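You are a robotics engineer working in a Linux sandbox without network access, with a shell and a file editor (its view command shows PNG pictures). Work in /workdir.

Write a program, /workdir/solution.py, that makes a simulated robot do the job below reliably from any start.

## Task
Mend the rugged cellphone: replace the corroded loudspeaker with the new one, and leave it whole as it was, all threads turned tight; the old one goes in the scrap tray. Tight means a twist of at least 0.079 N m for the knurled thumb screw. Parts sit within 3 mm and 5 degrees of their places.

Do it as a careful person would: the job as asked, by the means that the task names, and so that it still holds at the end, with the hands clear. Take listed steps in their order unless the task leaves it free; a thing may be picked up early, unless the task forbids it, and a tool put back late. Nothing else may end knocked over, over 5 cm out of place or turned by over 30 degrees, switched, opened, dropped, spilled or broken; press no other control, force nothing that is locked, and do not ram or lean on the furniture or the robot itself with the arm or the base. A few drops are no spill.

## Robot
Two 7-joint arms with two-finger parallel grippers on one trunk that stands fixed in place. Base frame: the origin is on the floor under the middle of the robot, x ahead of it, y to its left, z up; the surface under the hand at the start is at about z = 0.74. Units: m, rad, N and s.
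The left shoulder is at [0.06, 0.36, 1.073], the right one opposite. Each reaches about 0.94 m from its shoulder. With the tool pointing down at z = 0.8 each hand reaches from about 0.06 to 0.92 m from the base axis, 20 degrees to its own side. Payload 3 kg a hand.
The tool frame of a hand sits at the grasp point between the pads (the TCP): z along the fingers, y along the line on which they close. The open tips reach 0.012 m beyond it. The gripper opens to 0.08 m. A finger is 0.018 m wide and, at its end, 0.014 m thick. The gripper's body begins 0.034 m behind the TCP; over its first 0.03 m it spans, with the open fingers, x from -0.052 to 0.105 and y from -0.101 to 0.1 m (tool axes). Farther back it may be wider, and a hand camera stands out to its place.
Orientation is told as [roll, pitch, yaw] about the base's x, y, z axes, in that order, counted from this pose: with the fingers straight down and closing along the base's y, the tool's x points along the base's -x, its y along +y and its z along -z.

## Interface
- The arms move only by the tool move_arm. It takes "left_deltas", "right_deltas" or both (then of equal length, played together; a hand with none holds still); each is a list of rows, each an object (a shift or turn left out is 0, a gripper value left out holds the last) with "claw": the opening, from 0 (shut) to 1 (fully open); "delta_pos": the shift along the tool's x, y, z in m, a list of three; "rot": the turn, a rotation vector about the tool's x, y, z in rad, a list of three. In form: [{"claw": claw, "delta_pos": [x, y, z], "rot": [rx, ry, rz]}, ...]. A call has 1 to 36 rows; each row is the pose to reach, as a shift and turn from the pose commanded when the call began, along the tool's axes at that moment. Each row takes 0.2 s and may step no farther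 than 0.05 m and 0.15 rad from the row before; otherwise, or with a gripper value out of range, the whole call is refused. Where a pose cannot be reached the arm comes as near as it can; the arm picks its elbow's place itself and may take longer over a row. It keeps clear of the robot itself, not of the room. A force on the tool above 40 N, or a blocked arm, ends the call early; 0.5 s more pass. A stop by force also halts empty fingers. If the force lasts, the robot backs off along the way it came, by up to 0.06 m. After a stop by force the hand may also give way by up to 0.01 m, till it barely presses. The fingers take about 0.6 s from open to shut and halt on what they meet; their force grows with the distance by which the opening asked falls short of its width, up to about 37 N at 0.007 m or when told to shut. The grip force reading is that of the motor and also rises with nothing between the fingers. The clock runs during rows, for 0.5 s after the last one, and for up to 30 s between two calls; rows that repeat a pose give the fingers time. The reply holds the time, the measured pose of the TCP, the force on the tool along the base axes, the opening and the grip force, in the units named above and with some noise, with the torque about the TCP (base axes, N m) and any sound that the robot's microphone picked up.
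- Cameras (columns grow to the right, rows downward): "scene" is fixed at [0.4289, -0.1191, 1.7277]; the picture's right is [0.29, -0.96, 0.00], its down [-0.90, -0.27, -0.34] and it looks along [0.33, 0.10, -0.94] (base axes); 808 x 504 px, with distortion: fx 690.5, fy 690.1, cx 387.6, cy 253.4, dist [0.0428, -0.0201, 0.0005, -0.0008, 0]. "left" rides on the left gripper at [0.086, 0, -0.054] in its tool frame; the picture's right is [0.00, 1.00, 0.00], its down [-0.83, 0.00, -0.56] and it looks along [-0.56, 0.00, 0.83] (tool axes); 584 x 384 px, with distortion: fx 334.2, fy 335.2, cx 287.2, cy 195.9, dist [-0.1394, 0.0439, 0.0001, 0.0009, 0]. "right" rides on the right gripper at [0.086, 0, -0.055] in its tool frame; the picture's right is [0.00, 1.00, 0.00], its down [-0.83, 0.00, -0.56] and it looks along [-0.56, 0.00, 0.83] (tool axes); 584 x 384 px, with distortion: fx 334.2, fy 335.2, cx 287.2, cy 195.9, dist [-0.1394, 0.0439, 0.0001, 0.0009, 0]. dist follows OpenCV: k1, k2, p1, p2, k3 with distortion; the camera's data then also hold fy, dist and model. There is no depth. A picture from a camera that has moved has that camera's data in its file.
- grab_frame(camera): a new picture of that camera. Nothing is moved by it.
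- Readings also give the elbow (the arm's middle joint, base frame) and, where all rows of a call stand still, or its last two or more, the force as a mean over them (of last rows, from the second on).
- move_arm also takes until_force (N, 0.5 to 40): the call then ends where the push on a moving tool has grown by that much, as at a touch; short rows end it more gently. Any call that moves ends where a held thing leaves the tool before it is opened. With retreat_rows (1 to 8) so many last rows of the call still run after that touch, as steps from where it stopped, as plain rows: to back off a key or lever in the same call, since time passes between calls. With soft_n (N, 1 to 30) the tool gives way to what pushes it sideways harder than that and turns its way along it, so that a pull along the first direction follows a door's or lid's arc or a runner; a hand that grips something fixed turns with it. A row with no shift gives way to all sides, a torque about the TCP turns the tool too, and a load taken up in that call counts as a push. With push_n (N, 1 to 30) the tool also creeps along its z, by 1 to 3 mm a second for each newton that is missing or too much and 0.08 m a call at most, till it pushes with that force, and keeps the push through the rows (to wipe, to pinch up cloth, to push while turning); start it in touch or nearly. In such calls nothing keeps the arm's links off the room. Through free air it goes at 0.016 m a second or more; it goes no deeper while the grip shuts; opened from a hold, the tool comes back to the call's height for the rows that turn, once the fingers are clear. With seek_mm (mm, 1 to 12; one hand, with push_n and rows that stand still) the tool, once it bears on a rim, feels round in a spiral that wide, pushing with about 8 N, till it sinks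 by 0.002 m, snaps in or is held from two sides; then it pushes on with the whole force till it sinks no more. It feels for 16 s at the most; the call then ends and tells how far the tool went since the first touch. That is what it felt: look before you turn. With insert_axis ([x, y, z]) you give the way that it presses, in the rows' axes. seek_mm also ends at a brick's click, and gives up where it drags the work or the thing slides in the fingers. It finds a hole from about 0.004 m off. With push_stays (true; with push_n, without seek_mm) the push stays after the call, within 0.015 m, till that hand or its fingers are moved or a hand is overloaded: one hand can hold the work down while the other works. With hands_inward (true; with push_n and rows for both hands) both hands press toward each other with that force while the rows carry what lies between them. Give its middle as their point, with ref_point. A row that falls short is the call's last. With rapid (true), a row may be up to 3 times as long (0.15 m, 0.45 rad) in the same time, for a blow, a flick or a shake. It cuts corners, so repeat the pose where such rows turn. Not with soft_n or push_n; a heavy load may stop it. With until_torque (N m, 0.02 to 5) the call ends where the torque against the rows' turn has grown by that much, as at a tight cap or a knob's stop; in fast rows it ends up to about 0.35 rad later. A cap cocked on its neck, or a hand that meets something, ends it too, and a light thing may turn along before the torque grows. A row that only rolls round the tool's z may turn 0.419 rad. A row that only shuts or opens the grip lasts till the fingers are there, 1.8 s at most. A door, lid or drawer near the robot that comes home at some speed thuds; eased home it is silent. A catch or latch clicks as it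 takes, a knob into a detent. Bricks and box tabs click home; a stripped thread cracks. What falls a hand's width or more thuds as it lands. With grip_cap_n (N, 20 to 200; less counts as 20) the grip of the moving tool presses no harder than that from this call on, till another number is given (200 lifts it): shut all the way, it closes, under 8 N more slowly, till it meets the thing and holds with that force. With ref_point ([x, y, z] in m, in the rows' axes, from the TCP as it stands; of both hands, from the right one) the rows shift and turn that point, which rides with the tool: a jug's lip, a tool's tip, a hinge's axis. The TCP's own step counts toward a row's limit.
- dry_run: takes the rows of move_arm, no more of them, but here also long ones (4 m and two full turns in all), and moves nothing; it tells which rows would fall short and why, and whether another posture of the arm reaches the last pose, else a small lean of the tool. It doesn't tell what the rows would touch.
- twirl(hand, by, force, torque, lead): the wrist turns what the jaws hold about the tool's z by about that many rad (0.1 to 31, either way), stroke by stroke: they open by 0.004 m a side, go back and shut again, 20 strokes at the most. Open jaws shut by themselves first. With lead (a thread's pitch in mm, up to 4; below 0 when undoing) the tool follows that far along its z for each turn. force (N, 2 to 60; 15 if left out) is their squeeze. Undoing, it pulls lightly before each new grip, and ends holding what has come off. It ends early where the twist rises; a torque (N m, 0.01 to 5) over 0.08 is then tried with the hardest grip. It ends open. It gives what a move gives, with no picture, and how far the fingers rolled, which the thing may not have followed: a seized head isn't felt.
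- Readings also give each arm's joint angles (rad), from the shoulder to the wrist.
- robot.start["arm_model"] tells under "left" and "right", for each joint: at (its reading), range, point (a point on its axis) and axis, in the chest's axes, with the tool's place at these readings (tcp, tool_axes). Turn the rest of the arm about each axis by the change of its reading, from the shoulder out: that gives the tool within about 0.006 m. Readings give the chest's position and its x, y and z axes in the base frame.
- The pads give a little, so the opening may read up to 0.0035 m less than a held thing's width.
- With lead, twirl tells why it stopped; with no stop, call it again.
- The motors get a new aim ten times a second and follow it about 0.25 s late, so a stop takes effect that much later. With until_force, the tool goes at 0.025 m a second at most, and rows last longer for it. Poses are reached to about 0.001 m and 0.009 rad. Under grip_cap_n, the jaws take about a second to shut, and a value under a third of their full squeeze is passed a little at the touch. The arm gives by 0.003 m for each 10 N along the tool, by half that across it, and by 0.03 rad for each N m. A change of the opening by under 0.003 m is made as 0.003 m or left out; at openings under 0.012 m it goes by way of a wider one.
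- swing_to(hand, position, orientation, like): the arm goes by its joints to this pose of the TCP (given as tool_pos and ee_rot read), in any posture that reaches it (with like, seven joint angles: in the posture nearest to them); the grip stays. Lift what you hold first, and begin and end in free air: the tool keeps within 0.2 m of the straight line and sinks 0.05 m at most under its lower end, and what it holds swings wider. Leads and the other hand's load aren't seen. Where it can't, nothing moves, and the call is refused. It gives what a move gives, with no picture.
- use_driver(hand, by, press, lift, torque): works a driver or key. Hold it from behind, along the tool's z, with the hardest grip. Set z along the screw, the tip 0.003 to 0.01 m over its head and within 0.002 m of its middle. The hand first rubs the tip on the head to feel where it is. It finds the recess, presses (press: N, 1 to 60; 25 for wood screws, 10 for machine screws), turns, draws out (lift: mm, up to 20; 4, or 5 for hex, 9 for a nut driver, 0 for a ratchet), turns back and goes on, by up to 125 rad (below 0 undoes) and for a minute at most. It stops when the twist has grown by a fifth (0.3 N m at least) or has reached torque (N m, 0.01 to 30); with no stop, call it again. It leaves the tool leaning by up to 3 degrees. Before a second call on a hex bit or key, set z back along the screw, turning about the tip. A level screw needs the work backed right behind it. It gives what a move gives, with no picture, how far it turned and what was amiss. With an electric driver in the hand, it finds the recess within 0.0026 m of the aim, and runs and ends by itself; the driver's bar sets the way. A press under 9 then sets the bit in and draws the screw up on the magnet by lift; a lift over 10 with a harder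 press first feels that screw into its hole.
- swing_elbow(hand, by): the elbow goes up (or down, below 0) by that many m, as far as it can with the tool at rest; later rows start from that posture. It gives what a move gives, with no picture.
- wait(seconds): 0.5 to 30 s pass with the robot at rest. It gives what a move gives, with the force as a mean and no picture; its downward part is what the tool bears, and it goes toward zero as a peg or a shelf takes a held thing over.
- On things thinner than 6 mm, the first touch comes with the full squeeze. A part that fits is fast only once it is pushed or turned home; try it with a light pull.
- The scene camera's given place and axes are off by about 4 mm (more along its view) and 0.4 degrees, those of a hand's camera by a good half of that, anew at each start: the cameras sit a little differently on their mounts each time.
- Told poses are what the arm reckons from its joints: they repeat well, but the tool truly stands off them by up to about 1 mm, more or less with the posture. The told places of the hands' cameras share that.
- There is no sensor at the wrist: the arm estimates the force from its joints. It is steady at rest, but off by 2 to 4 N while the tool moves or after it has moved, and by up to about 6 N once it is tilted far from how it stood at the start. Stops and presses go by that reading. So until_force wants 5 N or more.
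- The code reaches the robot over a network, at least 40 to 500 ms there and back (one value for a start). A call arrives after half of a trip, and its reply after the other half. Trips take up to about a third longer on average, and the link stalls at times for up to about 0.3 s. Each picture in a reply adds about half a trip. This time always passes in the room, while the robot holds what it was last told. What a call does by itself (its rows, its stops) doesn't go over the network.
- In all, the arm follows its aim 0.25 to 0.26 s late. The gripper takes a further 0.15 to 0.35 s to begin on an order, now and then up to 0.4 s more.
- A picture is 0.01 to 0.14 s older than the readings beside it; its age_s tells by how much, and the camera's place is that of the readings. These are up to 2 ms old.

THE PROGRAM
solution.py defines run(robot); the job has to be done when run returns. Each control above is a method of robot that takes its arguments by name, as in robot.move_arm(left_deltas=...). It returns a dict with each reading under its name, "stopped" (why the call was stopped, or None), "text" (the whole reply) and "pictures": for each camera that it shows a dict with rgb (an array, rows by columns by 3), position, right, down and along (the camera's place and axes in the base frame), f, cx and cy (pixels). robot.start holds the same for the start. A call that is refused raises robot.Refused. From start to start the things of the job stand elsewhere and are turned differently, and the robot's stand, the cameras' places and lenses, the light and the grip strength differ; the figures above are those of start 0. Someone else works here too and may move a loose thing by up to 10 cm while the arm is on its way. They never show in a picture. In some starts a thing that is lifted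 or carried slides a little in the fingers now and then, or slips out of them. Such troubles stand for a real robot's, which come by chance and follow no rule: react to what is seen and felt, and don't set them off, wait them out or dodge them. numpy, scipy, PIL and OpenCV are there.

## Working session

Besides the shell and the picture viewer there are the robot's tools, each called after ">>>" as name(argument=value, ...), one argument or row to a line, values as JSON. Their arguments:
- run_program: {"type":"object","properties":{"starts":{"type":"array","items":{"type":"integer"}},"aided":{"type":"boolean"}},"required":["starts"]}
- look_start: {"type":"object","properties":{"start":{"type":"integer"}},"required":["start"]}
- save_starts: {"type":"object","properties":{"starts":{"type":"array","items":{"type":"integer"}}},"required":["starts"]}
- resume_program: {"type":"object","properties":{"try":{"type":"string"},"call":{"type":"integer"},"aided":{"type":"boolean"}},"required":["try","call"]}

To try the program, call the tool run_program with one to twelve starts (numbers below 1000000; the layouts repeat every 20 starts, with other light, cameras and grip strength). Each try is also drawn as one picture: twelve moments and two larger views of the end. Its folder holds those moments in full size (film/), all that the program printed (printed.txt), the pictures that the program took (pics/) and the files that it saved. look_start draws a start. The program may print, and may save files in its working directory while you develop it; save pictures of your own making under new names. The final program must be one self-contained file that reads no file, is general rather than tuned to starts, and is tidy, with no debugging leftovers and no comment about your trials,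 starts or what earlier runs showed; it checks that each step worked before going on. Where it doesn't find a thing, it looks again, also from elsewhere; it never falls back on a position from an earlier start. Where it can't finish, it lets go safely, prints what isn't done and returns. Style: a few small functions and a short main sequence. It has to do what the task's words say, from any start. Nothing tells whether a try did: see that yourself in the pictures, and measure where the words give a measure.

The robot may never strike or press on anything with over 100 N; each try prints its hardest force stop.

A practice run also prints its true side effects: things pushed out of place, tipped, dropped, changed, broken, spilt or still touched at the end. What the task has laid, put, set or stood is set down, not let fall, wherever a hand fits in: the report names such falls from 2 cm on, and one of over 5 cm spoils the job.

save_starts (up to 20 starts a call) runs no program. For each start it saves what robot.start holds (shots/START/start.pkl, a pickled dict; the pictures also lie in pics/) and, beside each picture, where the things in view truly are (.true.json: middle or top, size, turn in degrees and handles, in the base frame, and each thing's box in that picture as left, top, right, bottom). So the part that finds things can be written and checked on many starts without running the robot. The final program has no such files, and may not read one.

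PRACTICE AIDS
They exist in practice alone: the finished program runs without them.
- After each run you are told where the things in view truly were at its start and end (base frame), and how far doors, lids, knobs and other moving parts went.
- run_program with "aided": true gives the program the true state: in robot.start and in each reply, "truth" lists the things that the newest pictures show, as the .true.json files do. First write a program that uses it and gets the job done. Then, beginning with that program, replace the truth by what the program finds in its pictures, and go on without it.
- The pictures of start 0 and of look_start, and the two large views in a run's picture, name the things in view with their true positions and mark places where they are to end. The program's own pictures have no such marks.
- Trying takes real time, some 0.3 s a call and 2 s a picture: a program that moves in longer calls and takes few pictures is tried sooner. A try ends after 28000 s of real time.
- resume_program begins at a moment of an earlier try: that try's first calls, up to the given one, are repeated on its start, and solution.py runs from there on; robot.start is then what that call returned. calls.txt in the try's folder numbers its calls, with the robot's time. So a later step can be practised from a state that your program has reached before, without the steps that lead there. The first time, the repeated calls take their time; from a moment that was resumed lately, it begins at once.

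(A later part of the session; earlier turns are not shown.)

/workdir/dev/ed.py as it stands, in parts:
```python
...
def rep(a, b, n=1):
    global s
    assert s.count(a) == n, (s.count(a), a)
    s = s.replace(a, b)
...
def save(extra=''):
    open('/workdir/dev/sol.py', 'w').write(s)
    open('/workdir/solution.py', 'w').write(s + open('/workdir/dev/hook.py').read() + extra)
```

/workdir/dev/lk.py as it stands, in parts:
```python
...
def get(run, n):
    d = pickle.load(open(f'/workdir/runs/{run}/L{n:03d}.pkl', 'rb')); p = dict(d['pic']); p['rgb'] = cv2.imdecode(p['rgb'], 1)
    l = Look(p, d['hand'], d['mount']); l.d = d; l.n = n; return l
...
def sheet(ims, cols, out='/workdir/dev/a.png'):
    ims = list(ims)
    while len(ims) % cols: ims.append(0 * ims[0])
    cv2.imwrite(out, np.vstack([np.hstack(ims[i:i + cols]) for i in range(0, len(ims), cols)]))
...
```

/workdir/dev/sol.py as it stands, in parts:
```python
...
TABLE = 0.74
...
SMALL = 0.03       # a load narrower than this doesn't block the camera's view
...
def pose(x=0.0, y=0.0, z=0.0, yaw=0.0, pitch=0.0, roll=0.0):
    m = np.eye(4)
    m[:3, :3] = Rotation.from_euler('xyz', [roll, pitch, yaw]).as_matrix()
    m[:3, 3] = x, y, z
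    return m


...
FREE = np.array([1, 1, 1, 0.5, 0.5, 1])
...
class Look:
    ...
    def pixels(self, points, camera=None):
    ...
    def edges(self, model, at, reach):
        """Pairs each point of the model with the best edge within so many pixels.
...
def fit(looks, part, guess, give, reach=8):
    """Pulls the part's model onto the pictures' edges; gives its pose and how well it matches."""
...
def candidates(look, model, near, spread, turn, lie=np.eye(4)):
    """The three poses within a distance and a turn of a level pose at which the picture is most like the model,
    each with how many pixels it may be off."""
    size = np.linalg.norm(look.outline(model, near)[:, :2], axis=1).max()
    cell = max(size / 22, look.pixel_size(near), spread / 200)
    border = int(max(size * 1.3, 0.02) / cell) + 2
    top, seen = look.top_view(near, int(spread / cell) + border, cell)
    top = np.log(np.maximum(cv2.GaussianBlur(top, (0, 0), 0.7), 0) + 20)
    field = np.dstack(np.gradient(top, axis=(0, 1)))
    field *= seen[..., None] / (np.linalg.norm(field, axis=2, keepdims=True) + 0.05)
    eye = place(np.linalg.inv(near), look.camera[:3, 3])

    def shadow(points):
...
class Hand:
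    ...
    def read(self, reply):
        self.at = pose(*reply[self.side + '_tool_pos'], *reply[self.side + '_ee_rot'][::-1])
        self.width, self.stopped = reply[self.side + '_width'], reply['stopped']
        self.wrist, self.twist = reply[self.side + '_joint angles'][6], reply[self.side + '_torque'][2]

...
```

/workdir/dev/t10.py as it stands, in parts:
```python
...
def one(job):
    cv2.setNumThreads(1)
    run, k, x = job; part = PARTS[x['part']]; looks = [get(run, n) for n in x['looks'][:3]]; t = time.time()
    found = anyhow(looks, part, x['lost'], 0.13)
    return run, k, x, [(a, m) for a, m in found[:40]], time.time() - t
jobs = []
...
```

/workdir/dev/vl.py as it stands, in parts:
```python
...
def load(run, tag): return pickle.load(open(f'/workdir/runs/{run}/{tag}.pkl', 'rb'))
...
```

```bash
cd /workdir/dev; cat hook.py; echo ------; cat loc.py; echo ------; cat t10.py; echo -----; cat ed.py; echo ----; cat res.py; echo ----; cat sm.py; echo; cat lk.py
```

```text
# ======================================================================== development hook
import pickle, time, json, os, traceback
np.set_printoptions(suppress=True, linewidth=250, precision=1, floatmode='fixed')
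LOG = open('log.txt', 'w')
DEV = dict(calls=0, looks=0, truth=None, t=0, bench=None)
def log(*a): print(f"{DEV['calls']:4d} {DEV['t']:7.1f}", *a, file=LOG, flush=True)
def show(m): n = numbers(m); return np.r_[n[:3] * 1000, np.degrees(n[3:])]
def small(s): return np.r_[s[:3] * 1000, np.degrees(s[3:])]
KEYS = {'rear shell': 'shell', 'battery': 'battery', 'inner frame': 'frame', 'new loudspeaker': 'new loud', 'corroded loudspeaker': 'corroded',
        'open phone': 'rugged', 'speaker pocket': 'rugged', 'screw stand': 'screw stand', 'scrap tray': 'scrap tray', 'spare part rest': 'part rest'}
def true_of(part, near):
    T = [t for t in DEV['truth'] or [] if KEYS.get(part.name, 'thumb') in t['name'] and 'centre' in t]
    if not T: return None
    t = min(T, key=lambda t: np.linalg.norm(np.array(t['centre'][:2]) - near[:2, 3]))
    return [round(v * 1000) for v in t['centre']] + [t['yaw'], t['tilt']]
START = None; TRUTHS = []
class Spy:
    def __init__(s, robot): s.robot, s.start, s.Refused = robot, {**(pickle.loads(__import__('base64').b64decode(START)) if START else {}), **{k: v for k, v in robot.start.items() if not (START and k == 'pictures')}}, robot.Refused
    def __getattr__(s, name):
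        def call(**kw):
            r = getattr(s.robot, name)(**kw); DEV['calls'] += 1
            if r.get('truth'): DEV['truth'] = r['truth']['things'] if isinstance(r['truth'], dict) else r['truth']
            if r.get('truth'): TRUTHS.append((DEV['calls'], r.get('time_s'), DEV['truth']))
            if name == 'grab_frame': return r
            DEV['t'] = r['time_s']
            h = kw.get('hand') or ('left' if 'right_deltas' not in kw else 'right')
            rows = kw.get(h + '_deltas', [])
            extra = [l[:150] for l in r['text'].split('\n') if not l.startswith(('left_', 'right_', 'chest', 'time_s', 'left joints', 'right joints')) and 'by as much as was asked' not in l and not (l.startswith('stops so far') and not r['stopped'])]
            log('   ', name[:5], h[0], len(rows), {k: v for k, v in kw.items() if 'deltas' not in k and k != 'hand'} or '', np.r_[np.array(r[h + '_tool_pos']) * 1000, np.degrees(r[h + '_ee_rot'][::-1])],
                'F', np.array(r[h + '_force']), 'Tz', r[h + '_torque'][2], 'w', r[h + '_width'], 'g', r[h + '_grasp_force'], 'STOP' if r['stopped'] else '', extra or '')
            return r
        return call
_look = Hand.look
def look_(self, view, opening=None):
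    l = _look(self, view, opening); DEV['looks'] += 1; l.n = DEV['looks']
    p = dict(l.lens); p['rgb'] = cv2.imencode('.png', p['rgb'])[1]
    pickle.dump(dict(pic=p, hand=l.hand, mount=self.mount, truth=DEV['truth'], side=self.side, load=self.load and self.load.name), open(f'L{l.n:03d}.pkl', 'wb'))
    return l
Hand.look = look_
_fit = fit
def fit(looks, part, guess, give, reach=8):
    at, match = _fit(looks, part, guess, give, reach)
    if len(looks) > 1 or give is HELD or give is SIDEWAYS:
        kind = 'HELD' if give is HELD or give is SIDEWAYS else 'FLAT' if give is FLAT else 'LOOSE'
        log('  fit', kind, part.name, [l.n for l in looks], show(at), round(float(match), 2), 'step', small(offset(guess, at)), 'true', true_of(part, at))
        DEV.setdefault('fits', []).append(dict(kind=kind, part=part.name, looks=[l.n for l in looks], at=at, match=match, guess=guess))
        pickle.dump(DEV['fits'], open('fits.pkl', 'wb'))
    return at, match
_calibrate = calibrate
def calibrate(hand, shell):
    m = hand.mount; _calibrate(hand, shell); log('calibrated', hand.side, small(offset(m, hand.mount)))
_put = put
def put(hand, grip, goal, slack):
    part = hand.load; log('put', part.name, 'grip', show(grip), 'goal', show(goal)); r = _put(hand, grip, goal, slack)
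    log('put done', r, 'dz', round((hand.at @ grip)[2, 3] * 1000 - goal[2, 3] * 1000, 1), 'true', true_of(part, goal)); return r
_insert = insert
def insert(hand, look, grip, goal, depth):
    c = DEV['calls']; log('insert grip', show(grip), 'goal', show(goal)); r = _insert(hand, look, grip, goal, depth)
    log('put done', r, 'dz', round((hand.at @ grip)[2, 3] * 1000 - goal[2, 3] * 1000, 1), 'taps', round((DEV['calls'] - c) / 4), 'true', true_of(SCREW, goal)); return r
_stroke = stroke
def stroke(hand):
    r = _stroke(hand); log('twist', round(r, 2), true_of(SCREW, hand.at)); return r
_sight = Bench.sight
def sight(self, part, near):
    _sight(self, part, near); log('sighted', part.name, show(self.seen[part.name]), 'true', true_of(part, self.seen[part.name]))
Bench.sight = sight
RESUME = None; LAST = None
_plan = plan
def plan(bench):
    DEV['bench'] = bench; steps = list(enumerate(_plan(bench)))
    if RESUME:
        import base64; st = pickle.loads(base64.b64decode(RESUME))
        bench.seen = st['seen']; steps = steps[st['step']:]; DEV['calls'] = st['calls']
        for h, m, a in zip(bench.hands, st['mounts'], st['aims']):
            h.mount, h.aim = m, a
            if h.side == st['working']: bench.working = h
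    def wrapped(k, text, f, args):
        def go():
            log('=== step', k, text); DEV['step'] = k
            pickle.dump(dict(step=k, calls=DEV['calls'], seen=bench.seen, mounts=[h.mount for h in bench.hands], aims=[h.aim for h in bench.hands], working=bench.working and bench.working.side), open(f"state{k}.pkl", 'wb'))
            f(*args)
        return text, go
    return [wrapped(k, s[0], s[1], s[2:]) for k, s in steps if LAST is None or k <= LAST]
_run = run
def run(robot):
    t0 = time.process_time()
    try: _run(Spy(robot))
    except Exception:
        log(traceback.format_exc()); print(traceback.format_exc()[-600:])
    pickle.dump(TRUTHS, open('truths.pkl', 'wb'))
    log('end; cpu', time.process_time() - t0); print('calls', DEV['calls'], 'looks', DEV['looks'], 't', DEV['t'])

# fault injection: DROPS[step] = share of the first long carry at which the jaws open
DROPS = {}
_play = Hand.play
def play(self, path, opening=None, **options):
    if self.load and DEV.get('step') in DROPS and apart(self.aim, path[-1]) > 0.06 and not options:
        share = DROPS.pop(DEV['step']); k = int(len(path) * share); path = path[:k + 4]
        steps = [offset(self.aim @ FLIP, at @ FLIP).tolist() for at in path]
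        rows = [dict(delta_pos=s[:3], rot=s[3:]) for s in steps]; rows[min(k, len(rows) - 1)]['claw'] = min(1, (self.load.width + 0.012) / 0.08)
        self.read(self.robot.move_arm(**{self.side + '_deltas': rows})); self.aim = path[-1]
        part, self.load = self.load, None; self.play([self.aim] * 5); DEV['dropped'] = part
        log('DROPPED', part.name, 'hand', show(self.at), 'true', true_of(part, self.at))
        raise Slipped
    return _play(self, path, opening, **options)
Hand.play = play
------
def anyhow(looks, part, near, spread):
    """The poses, in any attitude and at any height, at which several looks show the part; the likeliest first."""
    tilts = [pose()] + [pose(yaw=way, pitch=0.35) @ pose(yaw=-way) for way in np.arange(6) * np.pi / 3]
    shapes = [(part.model, lie) for lie in tilts] if part is not SCREW else []
    shapes += [(model, pose(pitch=np.radians(pitch)) @ pose(z=0.004)) for model, pitches in part.fallen for pitch in pitches]
    plane, found = pose(*near[:2, 3], TABLE + 0.02), []
    for look in looks:
        for model, lie in shapes:
            shape = part._replace(model=model, twin=2 * np.pi)
            for at, _ in candidates(look, model, plane, spread, np.pi, lie):
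                ray = look.camera[:3, 3] - at[:3, 3]
                guesses = [pose(*ray / ray[2] * up) @ at for up in np.arange(-0.016, 0.035, 0.004)]
                guess = max(guesses, key=lambda at: sum(len(e[0]) / e[3] for e in (l.edges(model, at, 2) for l in looks)))
                found.append(fit(looks, shape, guess, FREE))
    return sorted(found, key=lambda each: -each[1])
------
from lk import *
import glob, time
from multiprocessing import Pool
PARTS = {p.name: p for p in (SHELL, BATTERY, FRAME, NEW, OLD, SCREW)}
exec(open('/workdir/dev/loc.py').read())
def one(job):
    cv2.setNumThreads(1)
    run, k, x = job; part = PARTS[x['part']]; looks = [get(run, n) for n in x['looks'][:3]]; t = time.time()
    found = anyhow(looks, part, x['lost'], 0.13)
    return run, k, x, [(a, m) for a, m in found[:40]], time.time() - t
jobs = []
for d in sorted(glob.glob('/workdir/runs/025_start*')):
    for k, x in enumerate(pickle.load(open(d + '/drops.pkl', 'rb'))):
        if x['true'] and any(a in x['part'] for a in sys.argv[1:]): jobs.append((d.split('/')[-1], k, x))
if __name__ == '__main__':
    R = Pool(8).map(one, jobs); pickle.dump(R, open('/workdir/dev/R.pkl', 'wb'))
    for run, k, x, found, t in R:
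        part = PARTS[x['part']]; tr = np.array(x['true']); c = lambda a: place(a, np.array([0, 0, -part.height / 2])) * 1000 - tr[:3]
        ok = [(a, m) for a, m in found if np.linalg.norm(c(a)) < 6]; bad = [(a, m) for a, m in found if np.linalg.norm(c(a)) > 12]
        f = lambda l: f'{l[0][1]:.2f} t{np.degrees(tilt(l[0][0])):3.0f} {np.round(c(l[0][0])).astype(int)}' if l else '-'
        print(run[-2:], k, x['part'][:3], f'true t{tr[4]:3.0f} z{tr[2]:.0f} |', f(ok), '| other', f(bad), f'{t:.0f}s', '' if found and ok and ok[0][1] == found[0][1] and abs(np.degrees(tilt(ok[0][0])) - tr[4]) < 15 else '<<<')
-----
s = open('/workdir/dev/sol.py').read()
def rep(a, b, n=1):
    global s
    assert s.count(a) == n, (s.count(a), a)
    s = s.replace(a, b)
def between(a, b, new):
    global s
    i = s.index(a); j = s.index(b, i) if b else len(s)
    s = s[:i] + new + s[j:]
def save(extra=''):
    open('/workdir/dev/sol.py', 'w').write(s)
    open('/workdir/solution.py', 'w').write(s + open('/workdir/dev/hook.py').read() + extra)
----
"""res.py RUN STEP [LAST] [extra.py]: make solution.py for resume_program"""
import sys, pickle, base64
run, k = sys.argv[1], sys.argv[2]
raw = open(f'/workdir/runs/{run}/state{k}.pkl', 'rb').read(); st = pickle.loads(raw)
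s0 = pickle.load(open('/workdir/shots/0/start.pkl', 'rb'))
start = dict(arm_model=s0['arm_model'], pictures={h: {k: v for k, v in s0['pictures'][h].items() if k != 'rgb'} for h in ('left', 'right')})
out = open('/workdir/dev/sol.py').read() + open('/workdir/dev/hook.py').read()
out += f"\nRESUME = {base64.b64encode(raw)!r}\nSTART = {base64.b64encode(pickle.dumps(start))!r}\n"
for a in sys.argv[3:]: out += open(a).read() if a.endswith('.py') else f'LAST = {a}\n'
open('/workdir/solution.py', 'w').write(out); print('resume', run, 'call', st['calls'])
----
"""sm.py RUN...: one short summary per try"""
import sys, re, glob
for pat in sys.argv[1:]:
  for d in sorted(glob.glob(f'/workdir/runs/{pat}*'), key=lambda s: (s.split('/')[-1][:3], int(s.split('start')[-1]))):
    L = open(d + '/log.txt').read().split('\n'); out = []; tw = []; grip = 0; low = {}
    for l in L:
        n = l.split()[0] if l.strip() else ''
        if '=== step' in l: step = l.split('step')[1].split()[0]; out.append(f'|{step}')
        m = re.search(r' g ([\d.]+)', l)
        if m: grip = max(grip, float(m.group(1)))
        if 'seek_mm' in l:
            m = re.search(r'first touch: \[([^\]]*)', l); out.append('seek' + (str([round(float(x) * 1000, 1) for x in m.group(1).split(',')]).replace(' ', '') if m else '?'))
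        if 'put done' in l:
            m = re.search(r'put done (\w+) dz (\S+)', l); t = re.search(r'taps (\d+)', l); out.append(('ok' if m.group(1) == 'True' else f'FAIL@{n}:') + m.group(2) + (f'x{t.group(1)}' if t and t.group(1) != '1' else ''))
        if 'left the tool' in l: out.append(f'SLIP@{n}')
        if ' twist ' in l and 'twirl' not in l: out.append('t' + l.split('twist')[1].split()[0][-2:].replace('.', ''))
        m = re.search(r'fit (HELD|LOOSE) (.*?) \[[\d, ]*\] \[[^\]]*\] ([\d.]+) step \[([^\]]*)\]', l)
        if m:
            st = [float(x) for x in m.group(4).split()]; q = float(m.group(3)); name = m.group(2)
            if m.group(1) == 'HELD' and q > 0.6 and (max(map(abs, st[:3])) > 1.2 or max(map(abs, st[3:])) > 1.5): out.append(f'HELD@{n}:{q}{st}'.replace(' ', ''))
            if m.group(1) == 'LOOSE' and q < 0.78: out.append(f'low@{n}:{name.split()[-1]}={q}')
        if 'Traceback' in l: out.append('CRASH')
        if 'thud' in l or 'crack' in l: out.append(f'SOUND@{n}')
    print(d.split('/')[-1], f'g{grip:.0f}', ' '.join(out)); 
    p = open(d + '/printed.txt').read().strip().split('\n')
    if len(p) > 1: print('    ', p[0][:130])

import sys; sys.path.insert(0, '/workdir/dev')
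import pickle, importlib, sol
from sol import *
np.set_printoptions(suppress=True, linewidth=250, precision=2, floatmode='fixed')
def show(m): n = numbers(m); return np.r_[n[:3] * 1000, np.degrees(n[3:])]
def small(s): return np.r_[s[:3] * 1000, np.degrees(s[3:])]
def get(run, n):
    d = pickle.load(open(f'/workdir/runs/{run}/L{n:03d}.pkl', 'rb')); p = dict(d['pic']); p['rgb'] = cv2.imdecode(p['rgb'], 1)
    l = Look(p, d['hand'], d['mount']); l.d = d; l.n = n; return l
def fits(run): return pickle.load(open(f'/workdir/runs/{run}/fits.pkl', 'rb'))
def draw(l, part=None, at=None, size=420, gamma=0.8):
    im = l.lens['rgb']
    if part is None: c = np.array([292, 192.]); half = 292
    else:
        uv = l.pixels(place(at, l.outline(part.model, at)[:, :3])); c = (uv.max(0) + uv.min(0)) / 2; half = max((uv.max(0) - uv.min(0)).max() * 0.6, 35)
    k = size / 2 / half
    out = cv2.warpAffine(((im / 255.) ** gamma * 255).astype(np.uint8), np.array([[k, 0, size / 2 - k * c[0]], [0, k, size / 2 - k * c[1]]]), (size, size), flags=cv2.INTER_CUBIC)[:, :, ::-1].copy()
    if part is not None:
        for p in (uv - c) * k + size / 2: cv2.circle(out, (int(p[0] * 8), int(p[1] * 8)), 10, (255, 0, 255), -1, cv2.LINE_AA, 3)
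        for p in (l.edges(part.model, at, 2)[1] - c) * k + size / 2: cv2.circle(out, (int(p[0] * 8), int(p[1] * 8)), 8, (0, 255, 0), -1, cv2.LINE_AA, 3)
    cv2.putText(out, str(l.n), (4, 14), 0, 0.5, (255, 0, 255), 1)
    return out
def sheet(ims, cols, out='/workdir/dev/a.png'):
    ims = list(ims)
    while len(ims) % cols: ims.append(0 * ims[0])
    cv2.imwrite(out, np.vstack([np.hstack(ims[i:i + cols]) for i in range(0, len(ims), cols)]))
def raw(run, ns, cols=4, scale=0.7, out='/workdir/dev/a.png'):
    ims = []
    for n in ns:
        i = cv2.resize(get(run, n).lens['rgb'][:, :, ::-1], None, fx=scale, fy=scale, interpolation=cv2.INTER_AREA).copy(); cv2.putText(i, str(n), (4, 14), 0, 0.5, (255, 0, 255), 1); ims.append(i)
    sheet(ims, cols, out)
if __name__ == '__main__': raw(sys.argv[1], [int(a) for a in sys.argv[2:]])
def old(run, tag, mount):
    d = pickle.load(open(f'/workdir/runs/{run}/{tag}.pkl', 'rb')); t = np.eye(4); t[:3, :3] = d['R']; t[:3, 3] = d['p']
    l = Look(d['pic'], t @ FLIP, mount); l.n = run[:3] + tag; l.d = d; return l
```

```bash
cd /workdir/dev; nproc; sed -i 's/Pool(8)/Pool(2)/' t10.py; python - <<'E'
import pickle,glob
for d in sorted(glob.glob('/workdir/runs/025_start*')):
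    X=pickle.load(open(d+'/drops.pkl','rb'))
    print(d[-7:], [(x['part'].split()[0][:3]+x['part'].split()[-1][:2], (x['true'][2],round(x['true'][4])) if x['true'] else None) for x in X])
E
(time timeout 560 python t10.py loudsp) 2>&1 | tail -40; cp R.pkl R_sp.pkl
```

```text
2
start60 [('thusc', (749, 0)), ('thusc', (748, 90)), ('reash', (750, 0)), ('batba', (779, 0)), ('innfr', (754, 13)), ('corlo', (767, 2)), ('newlo', (747, 19))]
start61 [('thusc', (761, 0)), ('thusc', (761, 0)), ('reash', (750, 180)), ('batba', (777, 5)), ('innfr', (762, 24)), ('corlo', (754, 90)), ('newlo', (743, 180))]
start62 [('thusc', (760, 93)), ('thusc', (760, 93)), ('reash', (769, 25))]
start63 [('thusc', (749, 0)), ('thusc', (790, 180)), ('reash', (750, 0)), ('batba', (752, 18)), ('innfr', (767, 8)), ('corlo', (747, 180)), ('newlo', (743, 0))]
start64 [('thusc', (749, 3)), ('thusc', (748, 90)), ('reash', (750, 180)), ('batba', (752, 16)), ('innfr', (751, 18)), ('corlo', (743, 0)), ('newlo', (748, 0))]
start65 [('thusc', (746, 57)), ('thusc', (751, 90)), ('reash', (750, 0)), ('batba', (744, 0)), ('innfr', (743, 0)), ('corlo', (748, 163)), ('newlo', (755, 0))]
start66 [('thusc', (748, 90)), ('thusc', (748, 90)), ('reash', (750, 180)), ('batba', (781, 11))]
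start67 [('thusc', (749, 180)), ('thusc', (761, 0)), ('reash', (750, 0)), ('batba', (744, 0)), ('innfr', (754, 13)), ('corlo', (743, 0)), ('newlo', (748, 180))]
start75 [('thusc', (747, 43)), ('thusc', (747, 43)), ('reash', (750, 180)), ('batba', (757, 23)), ('innfr', (777, 7))]
start76 [('thusc', (749, 0)), ('thusc', (749, 0)), ('reash', (750, 0)), ('batba', (756, 22)), ('innfr', (764, 29)), ('corlo', (757, 150)), ('newlo', (753, 42))]
start77 [('thusc', (749, 0)), ('thusc', (751, 90)), ('reash', (759, 20))]
start78 [('thusc', (748, 90)), ('thusc', (748, 90)), ('reash', (750, 0)), ('batba', (744, 0)), ('innfr', (761, 12)), ('corlo', (747, 0)), ('newlo', (743, 0))]

real	9m20.056s
user	0m0.539s
sys	0m0.093s
```

```bash
cd /workdir/dev; pkill -f t10.py; python - <<'E'
from lk import *
import glob
ims=[]
for d in sorted(glob.glob('/workdir/runs/025_start*')):
    run=d.split('/')[-1]
    for k,x in enumerate(pickle.load(open(d+'/drops.pkl','rb'))):
        if x['true'] and (x['part']=='rear shell' and x['true'][4]>10 or x['part']=='new loudspeaker' and x['true'][4]>10 or x['part'][:3]=='cor' and x['true'][4]>10):
            l=get(run,x['looks'][0]); c=l.pixels(np.array(x['true'][:3])/1000); half=130 if 'shell' in x['part'] else 50
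            s=300/2/half
            im=cv2.warpAffine(l.lens['rgb'],np.array([[s,0,150-s*c[0]],[0,s,150-s*c[1]]]),(300,300),flags=cv2.INTER_CUBIC)[:,:,::-1].copy()
            cv2.putText(im,f"{run[-2:]} {x['true'][4]:.0f}",(4,14),0,0.5,(255,0,255),1); ims.append(im)
            print(run,x['part'],np.round(np.array(x['true'][:3])-x['lost'][:3,3]*1000), len(x['looks']))
sheet(ims,5)
E
```

```text
025_start60 new loudspeaker [ 32.00 -48.00 -73.00] 3
025_start61 rear shell [-11.00  -0.00 -63.00] 3
025_start61 corroded loudspeaker [  3.00   2.00 -77.00] 3
025_start61 new loudspeaker [ 20.00 -61.00 -86.00] 3
025_start62 rear shell [ 51.00  -6.00 -44.00] 3
025_start63 corroded loudspeaker [ 23.00  14.00 -84.00] 3
025_start64 rear shell [ -4.00  -1.00 -63.00] 3
025_start65 corroded loudspeaker [ -9.00 110.00 -80.00] 3
025_start66 rear shell [-13.00   8.00 -63.00] 3
025_start67 new loudspeaker [  18.00 -100.00  -73.00] 3
025_start75 rear shell [-24.00  -1.00 -63.00] 3
025_start76 corroded loudspeaker [-27.00  77.00 -61.00] 3
025_start76 new loudspeaker [-12.00 -27.00 -78.00] 3
025_start77 rear shell [ 45.00  -2.00 -54.00] 3
```

View /workdir/dev/a.png

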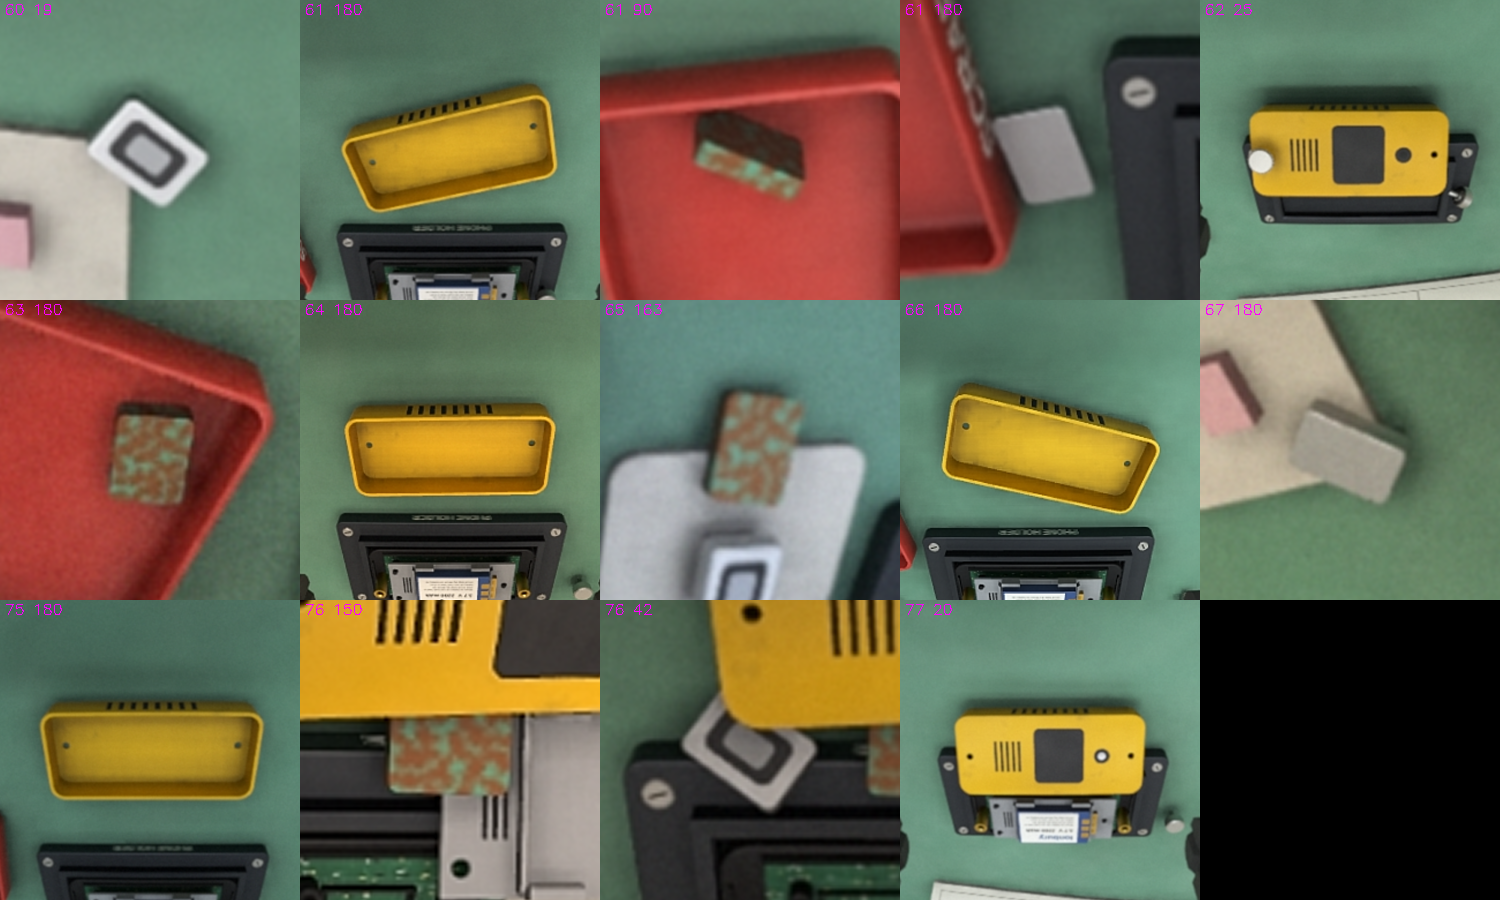

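```bash
cd /workdir/dev; cat > loc.py <<'E'
def anyhow(looks, part, near, spread):
    """The poses, in any attitude and at any height, at which several looks show the part; the likeliest first."""
    leans = [pose(yaw=way, pitch=0.35) @ pose(yaw=-way) for way in np.arange(4 * (part.width > SMALL)) * np.pi / 2]
    shapes = [(part, lie) for lie in [pose(), *leans]]
    shapes += [(part._replace(model=model, twin=2 * np.pi), pose(pitch=np.radians(pitch)) @ pose(z=0.004))
               for model, pitches in part.fallen for pitch in pitches]
    plane, found = pose(*near[:2, 3], TABLE + 0.02), []
    for look in looks:
        for shape, lie in shapes:
            for at, _ in candidates(look, shape.model, plane, spread, np.pi, lie):
                ray = look.camera[:3, 3] - at[:3, 3]
                guesses = [pose(*ray / ray[2] * up) @ at for up in np.arange(-0.016, 0.035, 0.004)]
                guess = max(guesses, key=lambda at: sum(len(e[0]) / e[3] for e in (l.edges(shape.model, at, 2) for l in looks)))
                found.append((*fit(looks, shape, guess, FREE), shape is part))
    return sorted(found, key=lambda each: -each[1])
E
python - <<'E'
from ed import *
rep("spread / 200)", "spread / 100)")
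save()
t=open('t10.py').read()
t=t.replace("[(a, m) for a, m in found[:40]]","found[:60]").replace("[(a, m) for a, m in found if","[(a, m, f) for a, m, f in found if")
t=t.replace("f'{l[0][1]:.2f} t","f'{l[0][1]:.2f}{\"F\" if l[0][2] else \"s\"} t")
open('t10.py','w').write(t)
E
cat > p.py <<'E'
import sys; sys.argv=['x','new']
exec(open('t10.py').read().split("if __name__")[0])
import cProfile,pstats
cProfile.run('one(jobs[0])','p.out'); pstats.Stats('p.out').sort_stats('cumtime').print_stats(14)
E
OMP_NUM_THREADS=1 OPENBLAS_NUM_THREADS=1 python p.py | tail -22 | cut -c1-140
```

```text
         2077703 function calls (2076642 primitive calls) in 8.925 seconds

   Ordered by: cumulative time
   List reduced from 236 to 14 due to restriction <14>

   ncalls  tottime  percall  cumtime  percall filename:lineno(function)
        1    0.000    0.000    8.929    8.929 {built-in method builtins.exec}
        1    0.001    0.001    8.929    8.929 <string>:1(<module>)
        1    0.000    0.000    8.928    8.928 <string>:6(one)
        1    0.003    0.003    8.900    8.900 <string>:1(anyhow)
       36    0.117    0.003    5.827    0.162 /workdir/dev/sol.py:295(candidates)
      420    4.621    0.011    4.621    0.011 {matchTemplate}
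     1458    0.157    0.000    2.493    0.002 /workdir/dev/sol.py:245(edges)
     1887    0.042    0.000    2.350    0.001 /workdir/dev/sol.py:234(outline)
     1296    0.648    0.001    2.129    0.002 /workdir/dev/sol.py:132(outline)
2196/1143    0.006    0.000    1.761    0.002 {built-in method builtins.max}
      351    0.001    0.000    1.758    0.005 <string>:13(<lambda>)
      351    0.002    0.000    1.757    0.005 {built-in method builtins.sum}
     1404    0.003    0.000    1.755    0.001 <string>:13(<genexpr>)
       27    0.004    0.000    1.304    0.048 /workdir/dev/sol.py:284(fit)
```

```bash
cd /workdir/dev; export OMP_NUM_THREADS=1 OPENBLAS_NUM_THREADS=1; (time timeout 570 python t10.py loudsp shell battery frame) 2>&1 | tail -60; cp R.pkl R_sp.pkl
```

```text
60 2 rea true t  0 z750 | 0.99F t  1 [0 0 1] | other 0.37F t 11 [ 87 -16  -8] 12s 
60 3 bat true t  0 z779 | 1.00F t  1 [-1  1  0] | other 0.47F t  5 [ 16 -50 -11] 20s 
60 4 inn true t 13 z754 | 0.89F t 14 [-1 -1 -1] | other 0.50F t  1 [-29 -70   4] 13s 
60 5 cor true t  2 z767 | 0.94F t  2 [ 0 -1  2] | other 0.63F t  9 [-32  39  -1] 14s 
60 6 new true t 19 z747 | 1.00F t 17 [ 0 -1  1] | other 0.77s t161 [-41 163  23] 7s 
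61 2 rea true t180 z750 | - | other 0.35F t 18 [76  5 30] 12s <<<
61 3 bat true t  5 z777 | 1.00F t  5 [ 1  1 -1] | other 0.55F t  8 [  5 -37  -9] 21s 
61 4 inn true t 24 z762 | 0.35F t 22 [ 5 -1 -1] | other 0.38F t 21 [-29  47 -10] 13s <<<
61 5 cor true t 90 z754 | 0.92s t 91 [1 0 0] | other 0.61s t 13 [ 66 124  11] 15s 
61 6 new true t180 z743 | 0.71s t167 [ 1 -1  2] | other 0.70F t  3 [33 71 19] 8s 
62 2 rea true t 25 z769 | 0.95F t 24 [ 0 -1  0] | other 0.31F t 32 [ 9  4 -8] 11s 
63 2 rea true t  0 z750 | 0.91F t  0 [0 0 1] | other 0.34F t 19 [ 75 -12  -6] 11s 
63 3 bat true t 18 z752 | 0.96F t 18 [ 1  1 -1] | other 0.58F t 17 [  6 -19  -2] 20s 
63 4 inn true t  8 z767 | 0.82F t  8 [ 0  0 -2] | other 0.39F t  4 [-46 -40  -7] 13s 
63 5 cor true t180 z747 | 0.92s t  3 [0 0 2] | other 0.57s t 55 [ 53 -70  10] 15s <<<
63 6 new true t  0 z743 | 0.87F t  0 [1 0 2] | other 0.58F t 15 [  9 127  16] 8s 
64 2 rea true t180 z750 | - | other 0.34F t 16 [101  19 -16] 11s <<<
64 3 bat true t 16 z752 | 1.00F t 15 [-1  1 -1] | other 0.48F t 11 [  10 -133   18] 21s 
64 4 inn true t 18 z751 | 0.93F t 17 [ 0  0 -2] | other 0.46F t 22 [  1   3 -13] 11s 
64 5 cor true t  0 z743 | 0.97F t  1 [-1  0  1] | other 0.59s t 55 [  24 -127   10] 14s 
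64 6 new true t  0 z748 | 1.00F t  1 [0 0 1] | other 0.62s t161 [-69 163  18] 8s 
65 2 rea true t  0 z750 | 1.00F t  1 [0 0 1] | other 0.35F t  6 [103  13 -12] 11s 
65 3 bat true t  0 z744 | 1.00F t  1 [0 0 1] | other 0.45F t  9 [-16   0   2] 18s 
65 4 inn true t  0 z743 | 0.97F t  0 [ 0  0 -1] | other 0.44F t  4 [54 21  2] 12s 
65 5 cor true t163 z748 | - | other 0.70s t 55 [ 42 -67   6] 14s <<<
65 6 new true t  0 z755 | 1.00F t  3 [0 0 2] | other 0.64F t 13 [  1 143   1] 7s 
66 2 rea true t180 z750 | - | other 0.37F t 14 [95 13 -9] 10s <<<
66 3 bat true t 11 z781 | 1.00F t 11 [0 0 1] | other 0.45F t  4 [  6 -45 -15] 18s 
67 2 rea true t  0 z750 | 1.00F t  0 [0 1 0] | other 0.59F t  0 [ 0 13  1] 11s 
67 3 bat true t  0 z744 | 1.00F t  0 [0 1 1] | other 0.45F t  5 [-76 -97  12] 20s 
67 4 inn true t 13 z754 | 0.87F t 13 [-1  0 -1] | other 0.46F t  8 [26 28 -9] 13s 
67 5 cor true t  0 z743 | 0.94F t  1 [-1  0  2] | other 0.60s t129 [ 66 -70   8] 15s 
67 6 new true t180 z748 | - | other 0.60F t 18 [-13 206  10] 8s <<<
75 2 rea true t180 z750 | - | other 0.28F t 21 [ 83 -47 -11] 10s <<<
75 3 bat true t 23 z757 | 1.00F t 24 [1 1 0] | other 0.49F t 23 [-4 -5 11] 18s 
75 4 inn true t  7 z777 | 0.89F t  8 [-1  1 -1] | other 0.38F t 22 [ 10  59 -21] 12s 
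76 2 rea true t  0 z750 | 0.99F t  0 [0 0 1] | other 0.34F t 25 [ 44 -33   7] 11s 
76 3 bat true t 22 z756 | 1.00F t 22 [1 0 0] | other 0.44F t  7 [  9 -61  11] 20s 
76 4 inn true t 29 z764 | 0.80F t 30 [ 0  0 -1] | other 0.40F t 19 [ -8 -59  11] 12s 
76 5 cor true t150 z757 | - | other 0.50s t 86 [  18 -189    1] 14s <<<
76 6 new true t 42 z753 | 0.82F t 24 [-2  0  1] | other 0.58F t  6 [23 -6 -4] 8s <<<
77 2 rea true t 20 z759 | 0.98F t 19 [0 0 1] | other 0.59F t 19 [-1 12  1] 11s 
78 2 rea true t  0 z750 | 1.00F t  1 [-1  0  1] | other 0.38F t 22 [46 19  4] 11s 
78 3 bat true t  0 z744 | 1.00F t  1 [0 0 0] | other 0.48F t  6 [  2 -18  -4] 20s 
78 4 inn true t 12 z761 | 0.68F t 13 [ 0 -1 -2] | other 0.42F t  3 [ 78 -80  -2] 12s 
78 5 cor true t  0 z747 | 0.94s t  1 [ 0 -1  1] | other 0.64s t 59 [29 15  5] 13s 
78 6 new true t  0 z743 | 1.00F t  2 [0 0 1] | other 0.57F t 16 [-12   4   1] 7s 

real	5m10.189s
user	10m3.946s
sys	0m0.550s
```

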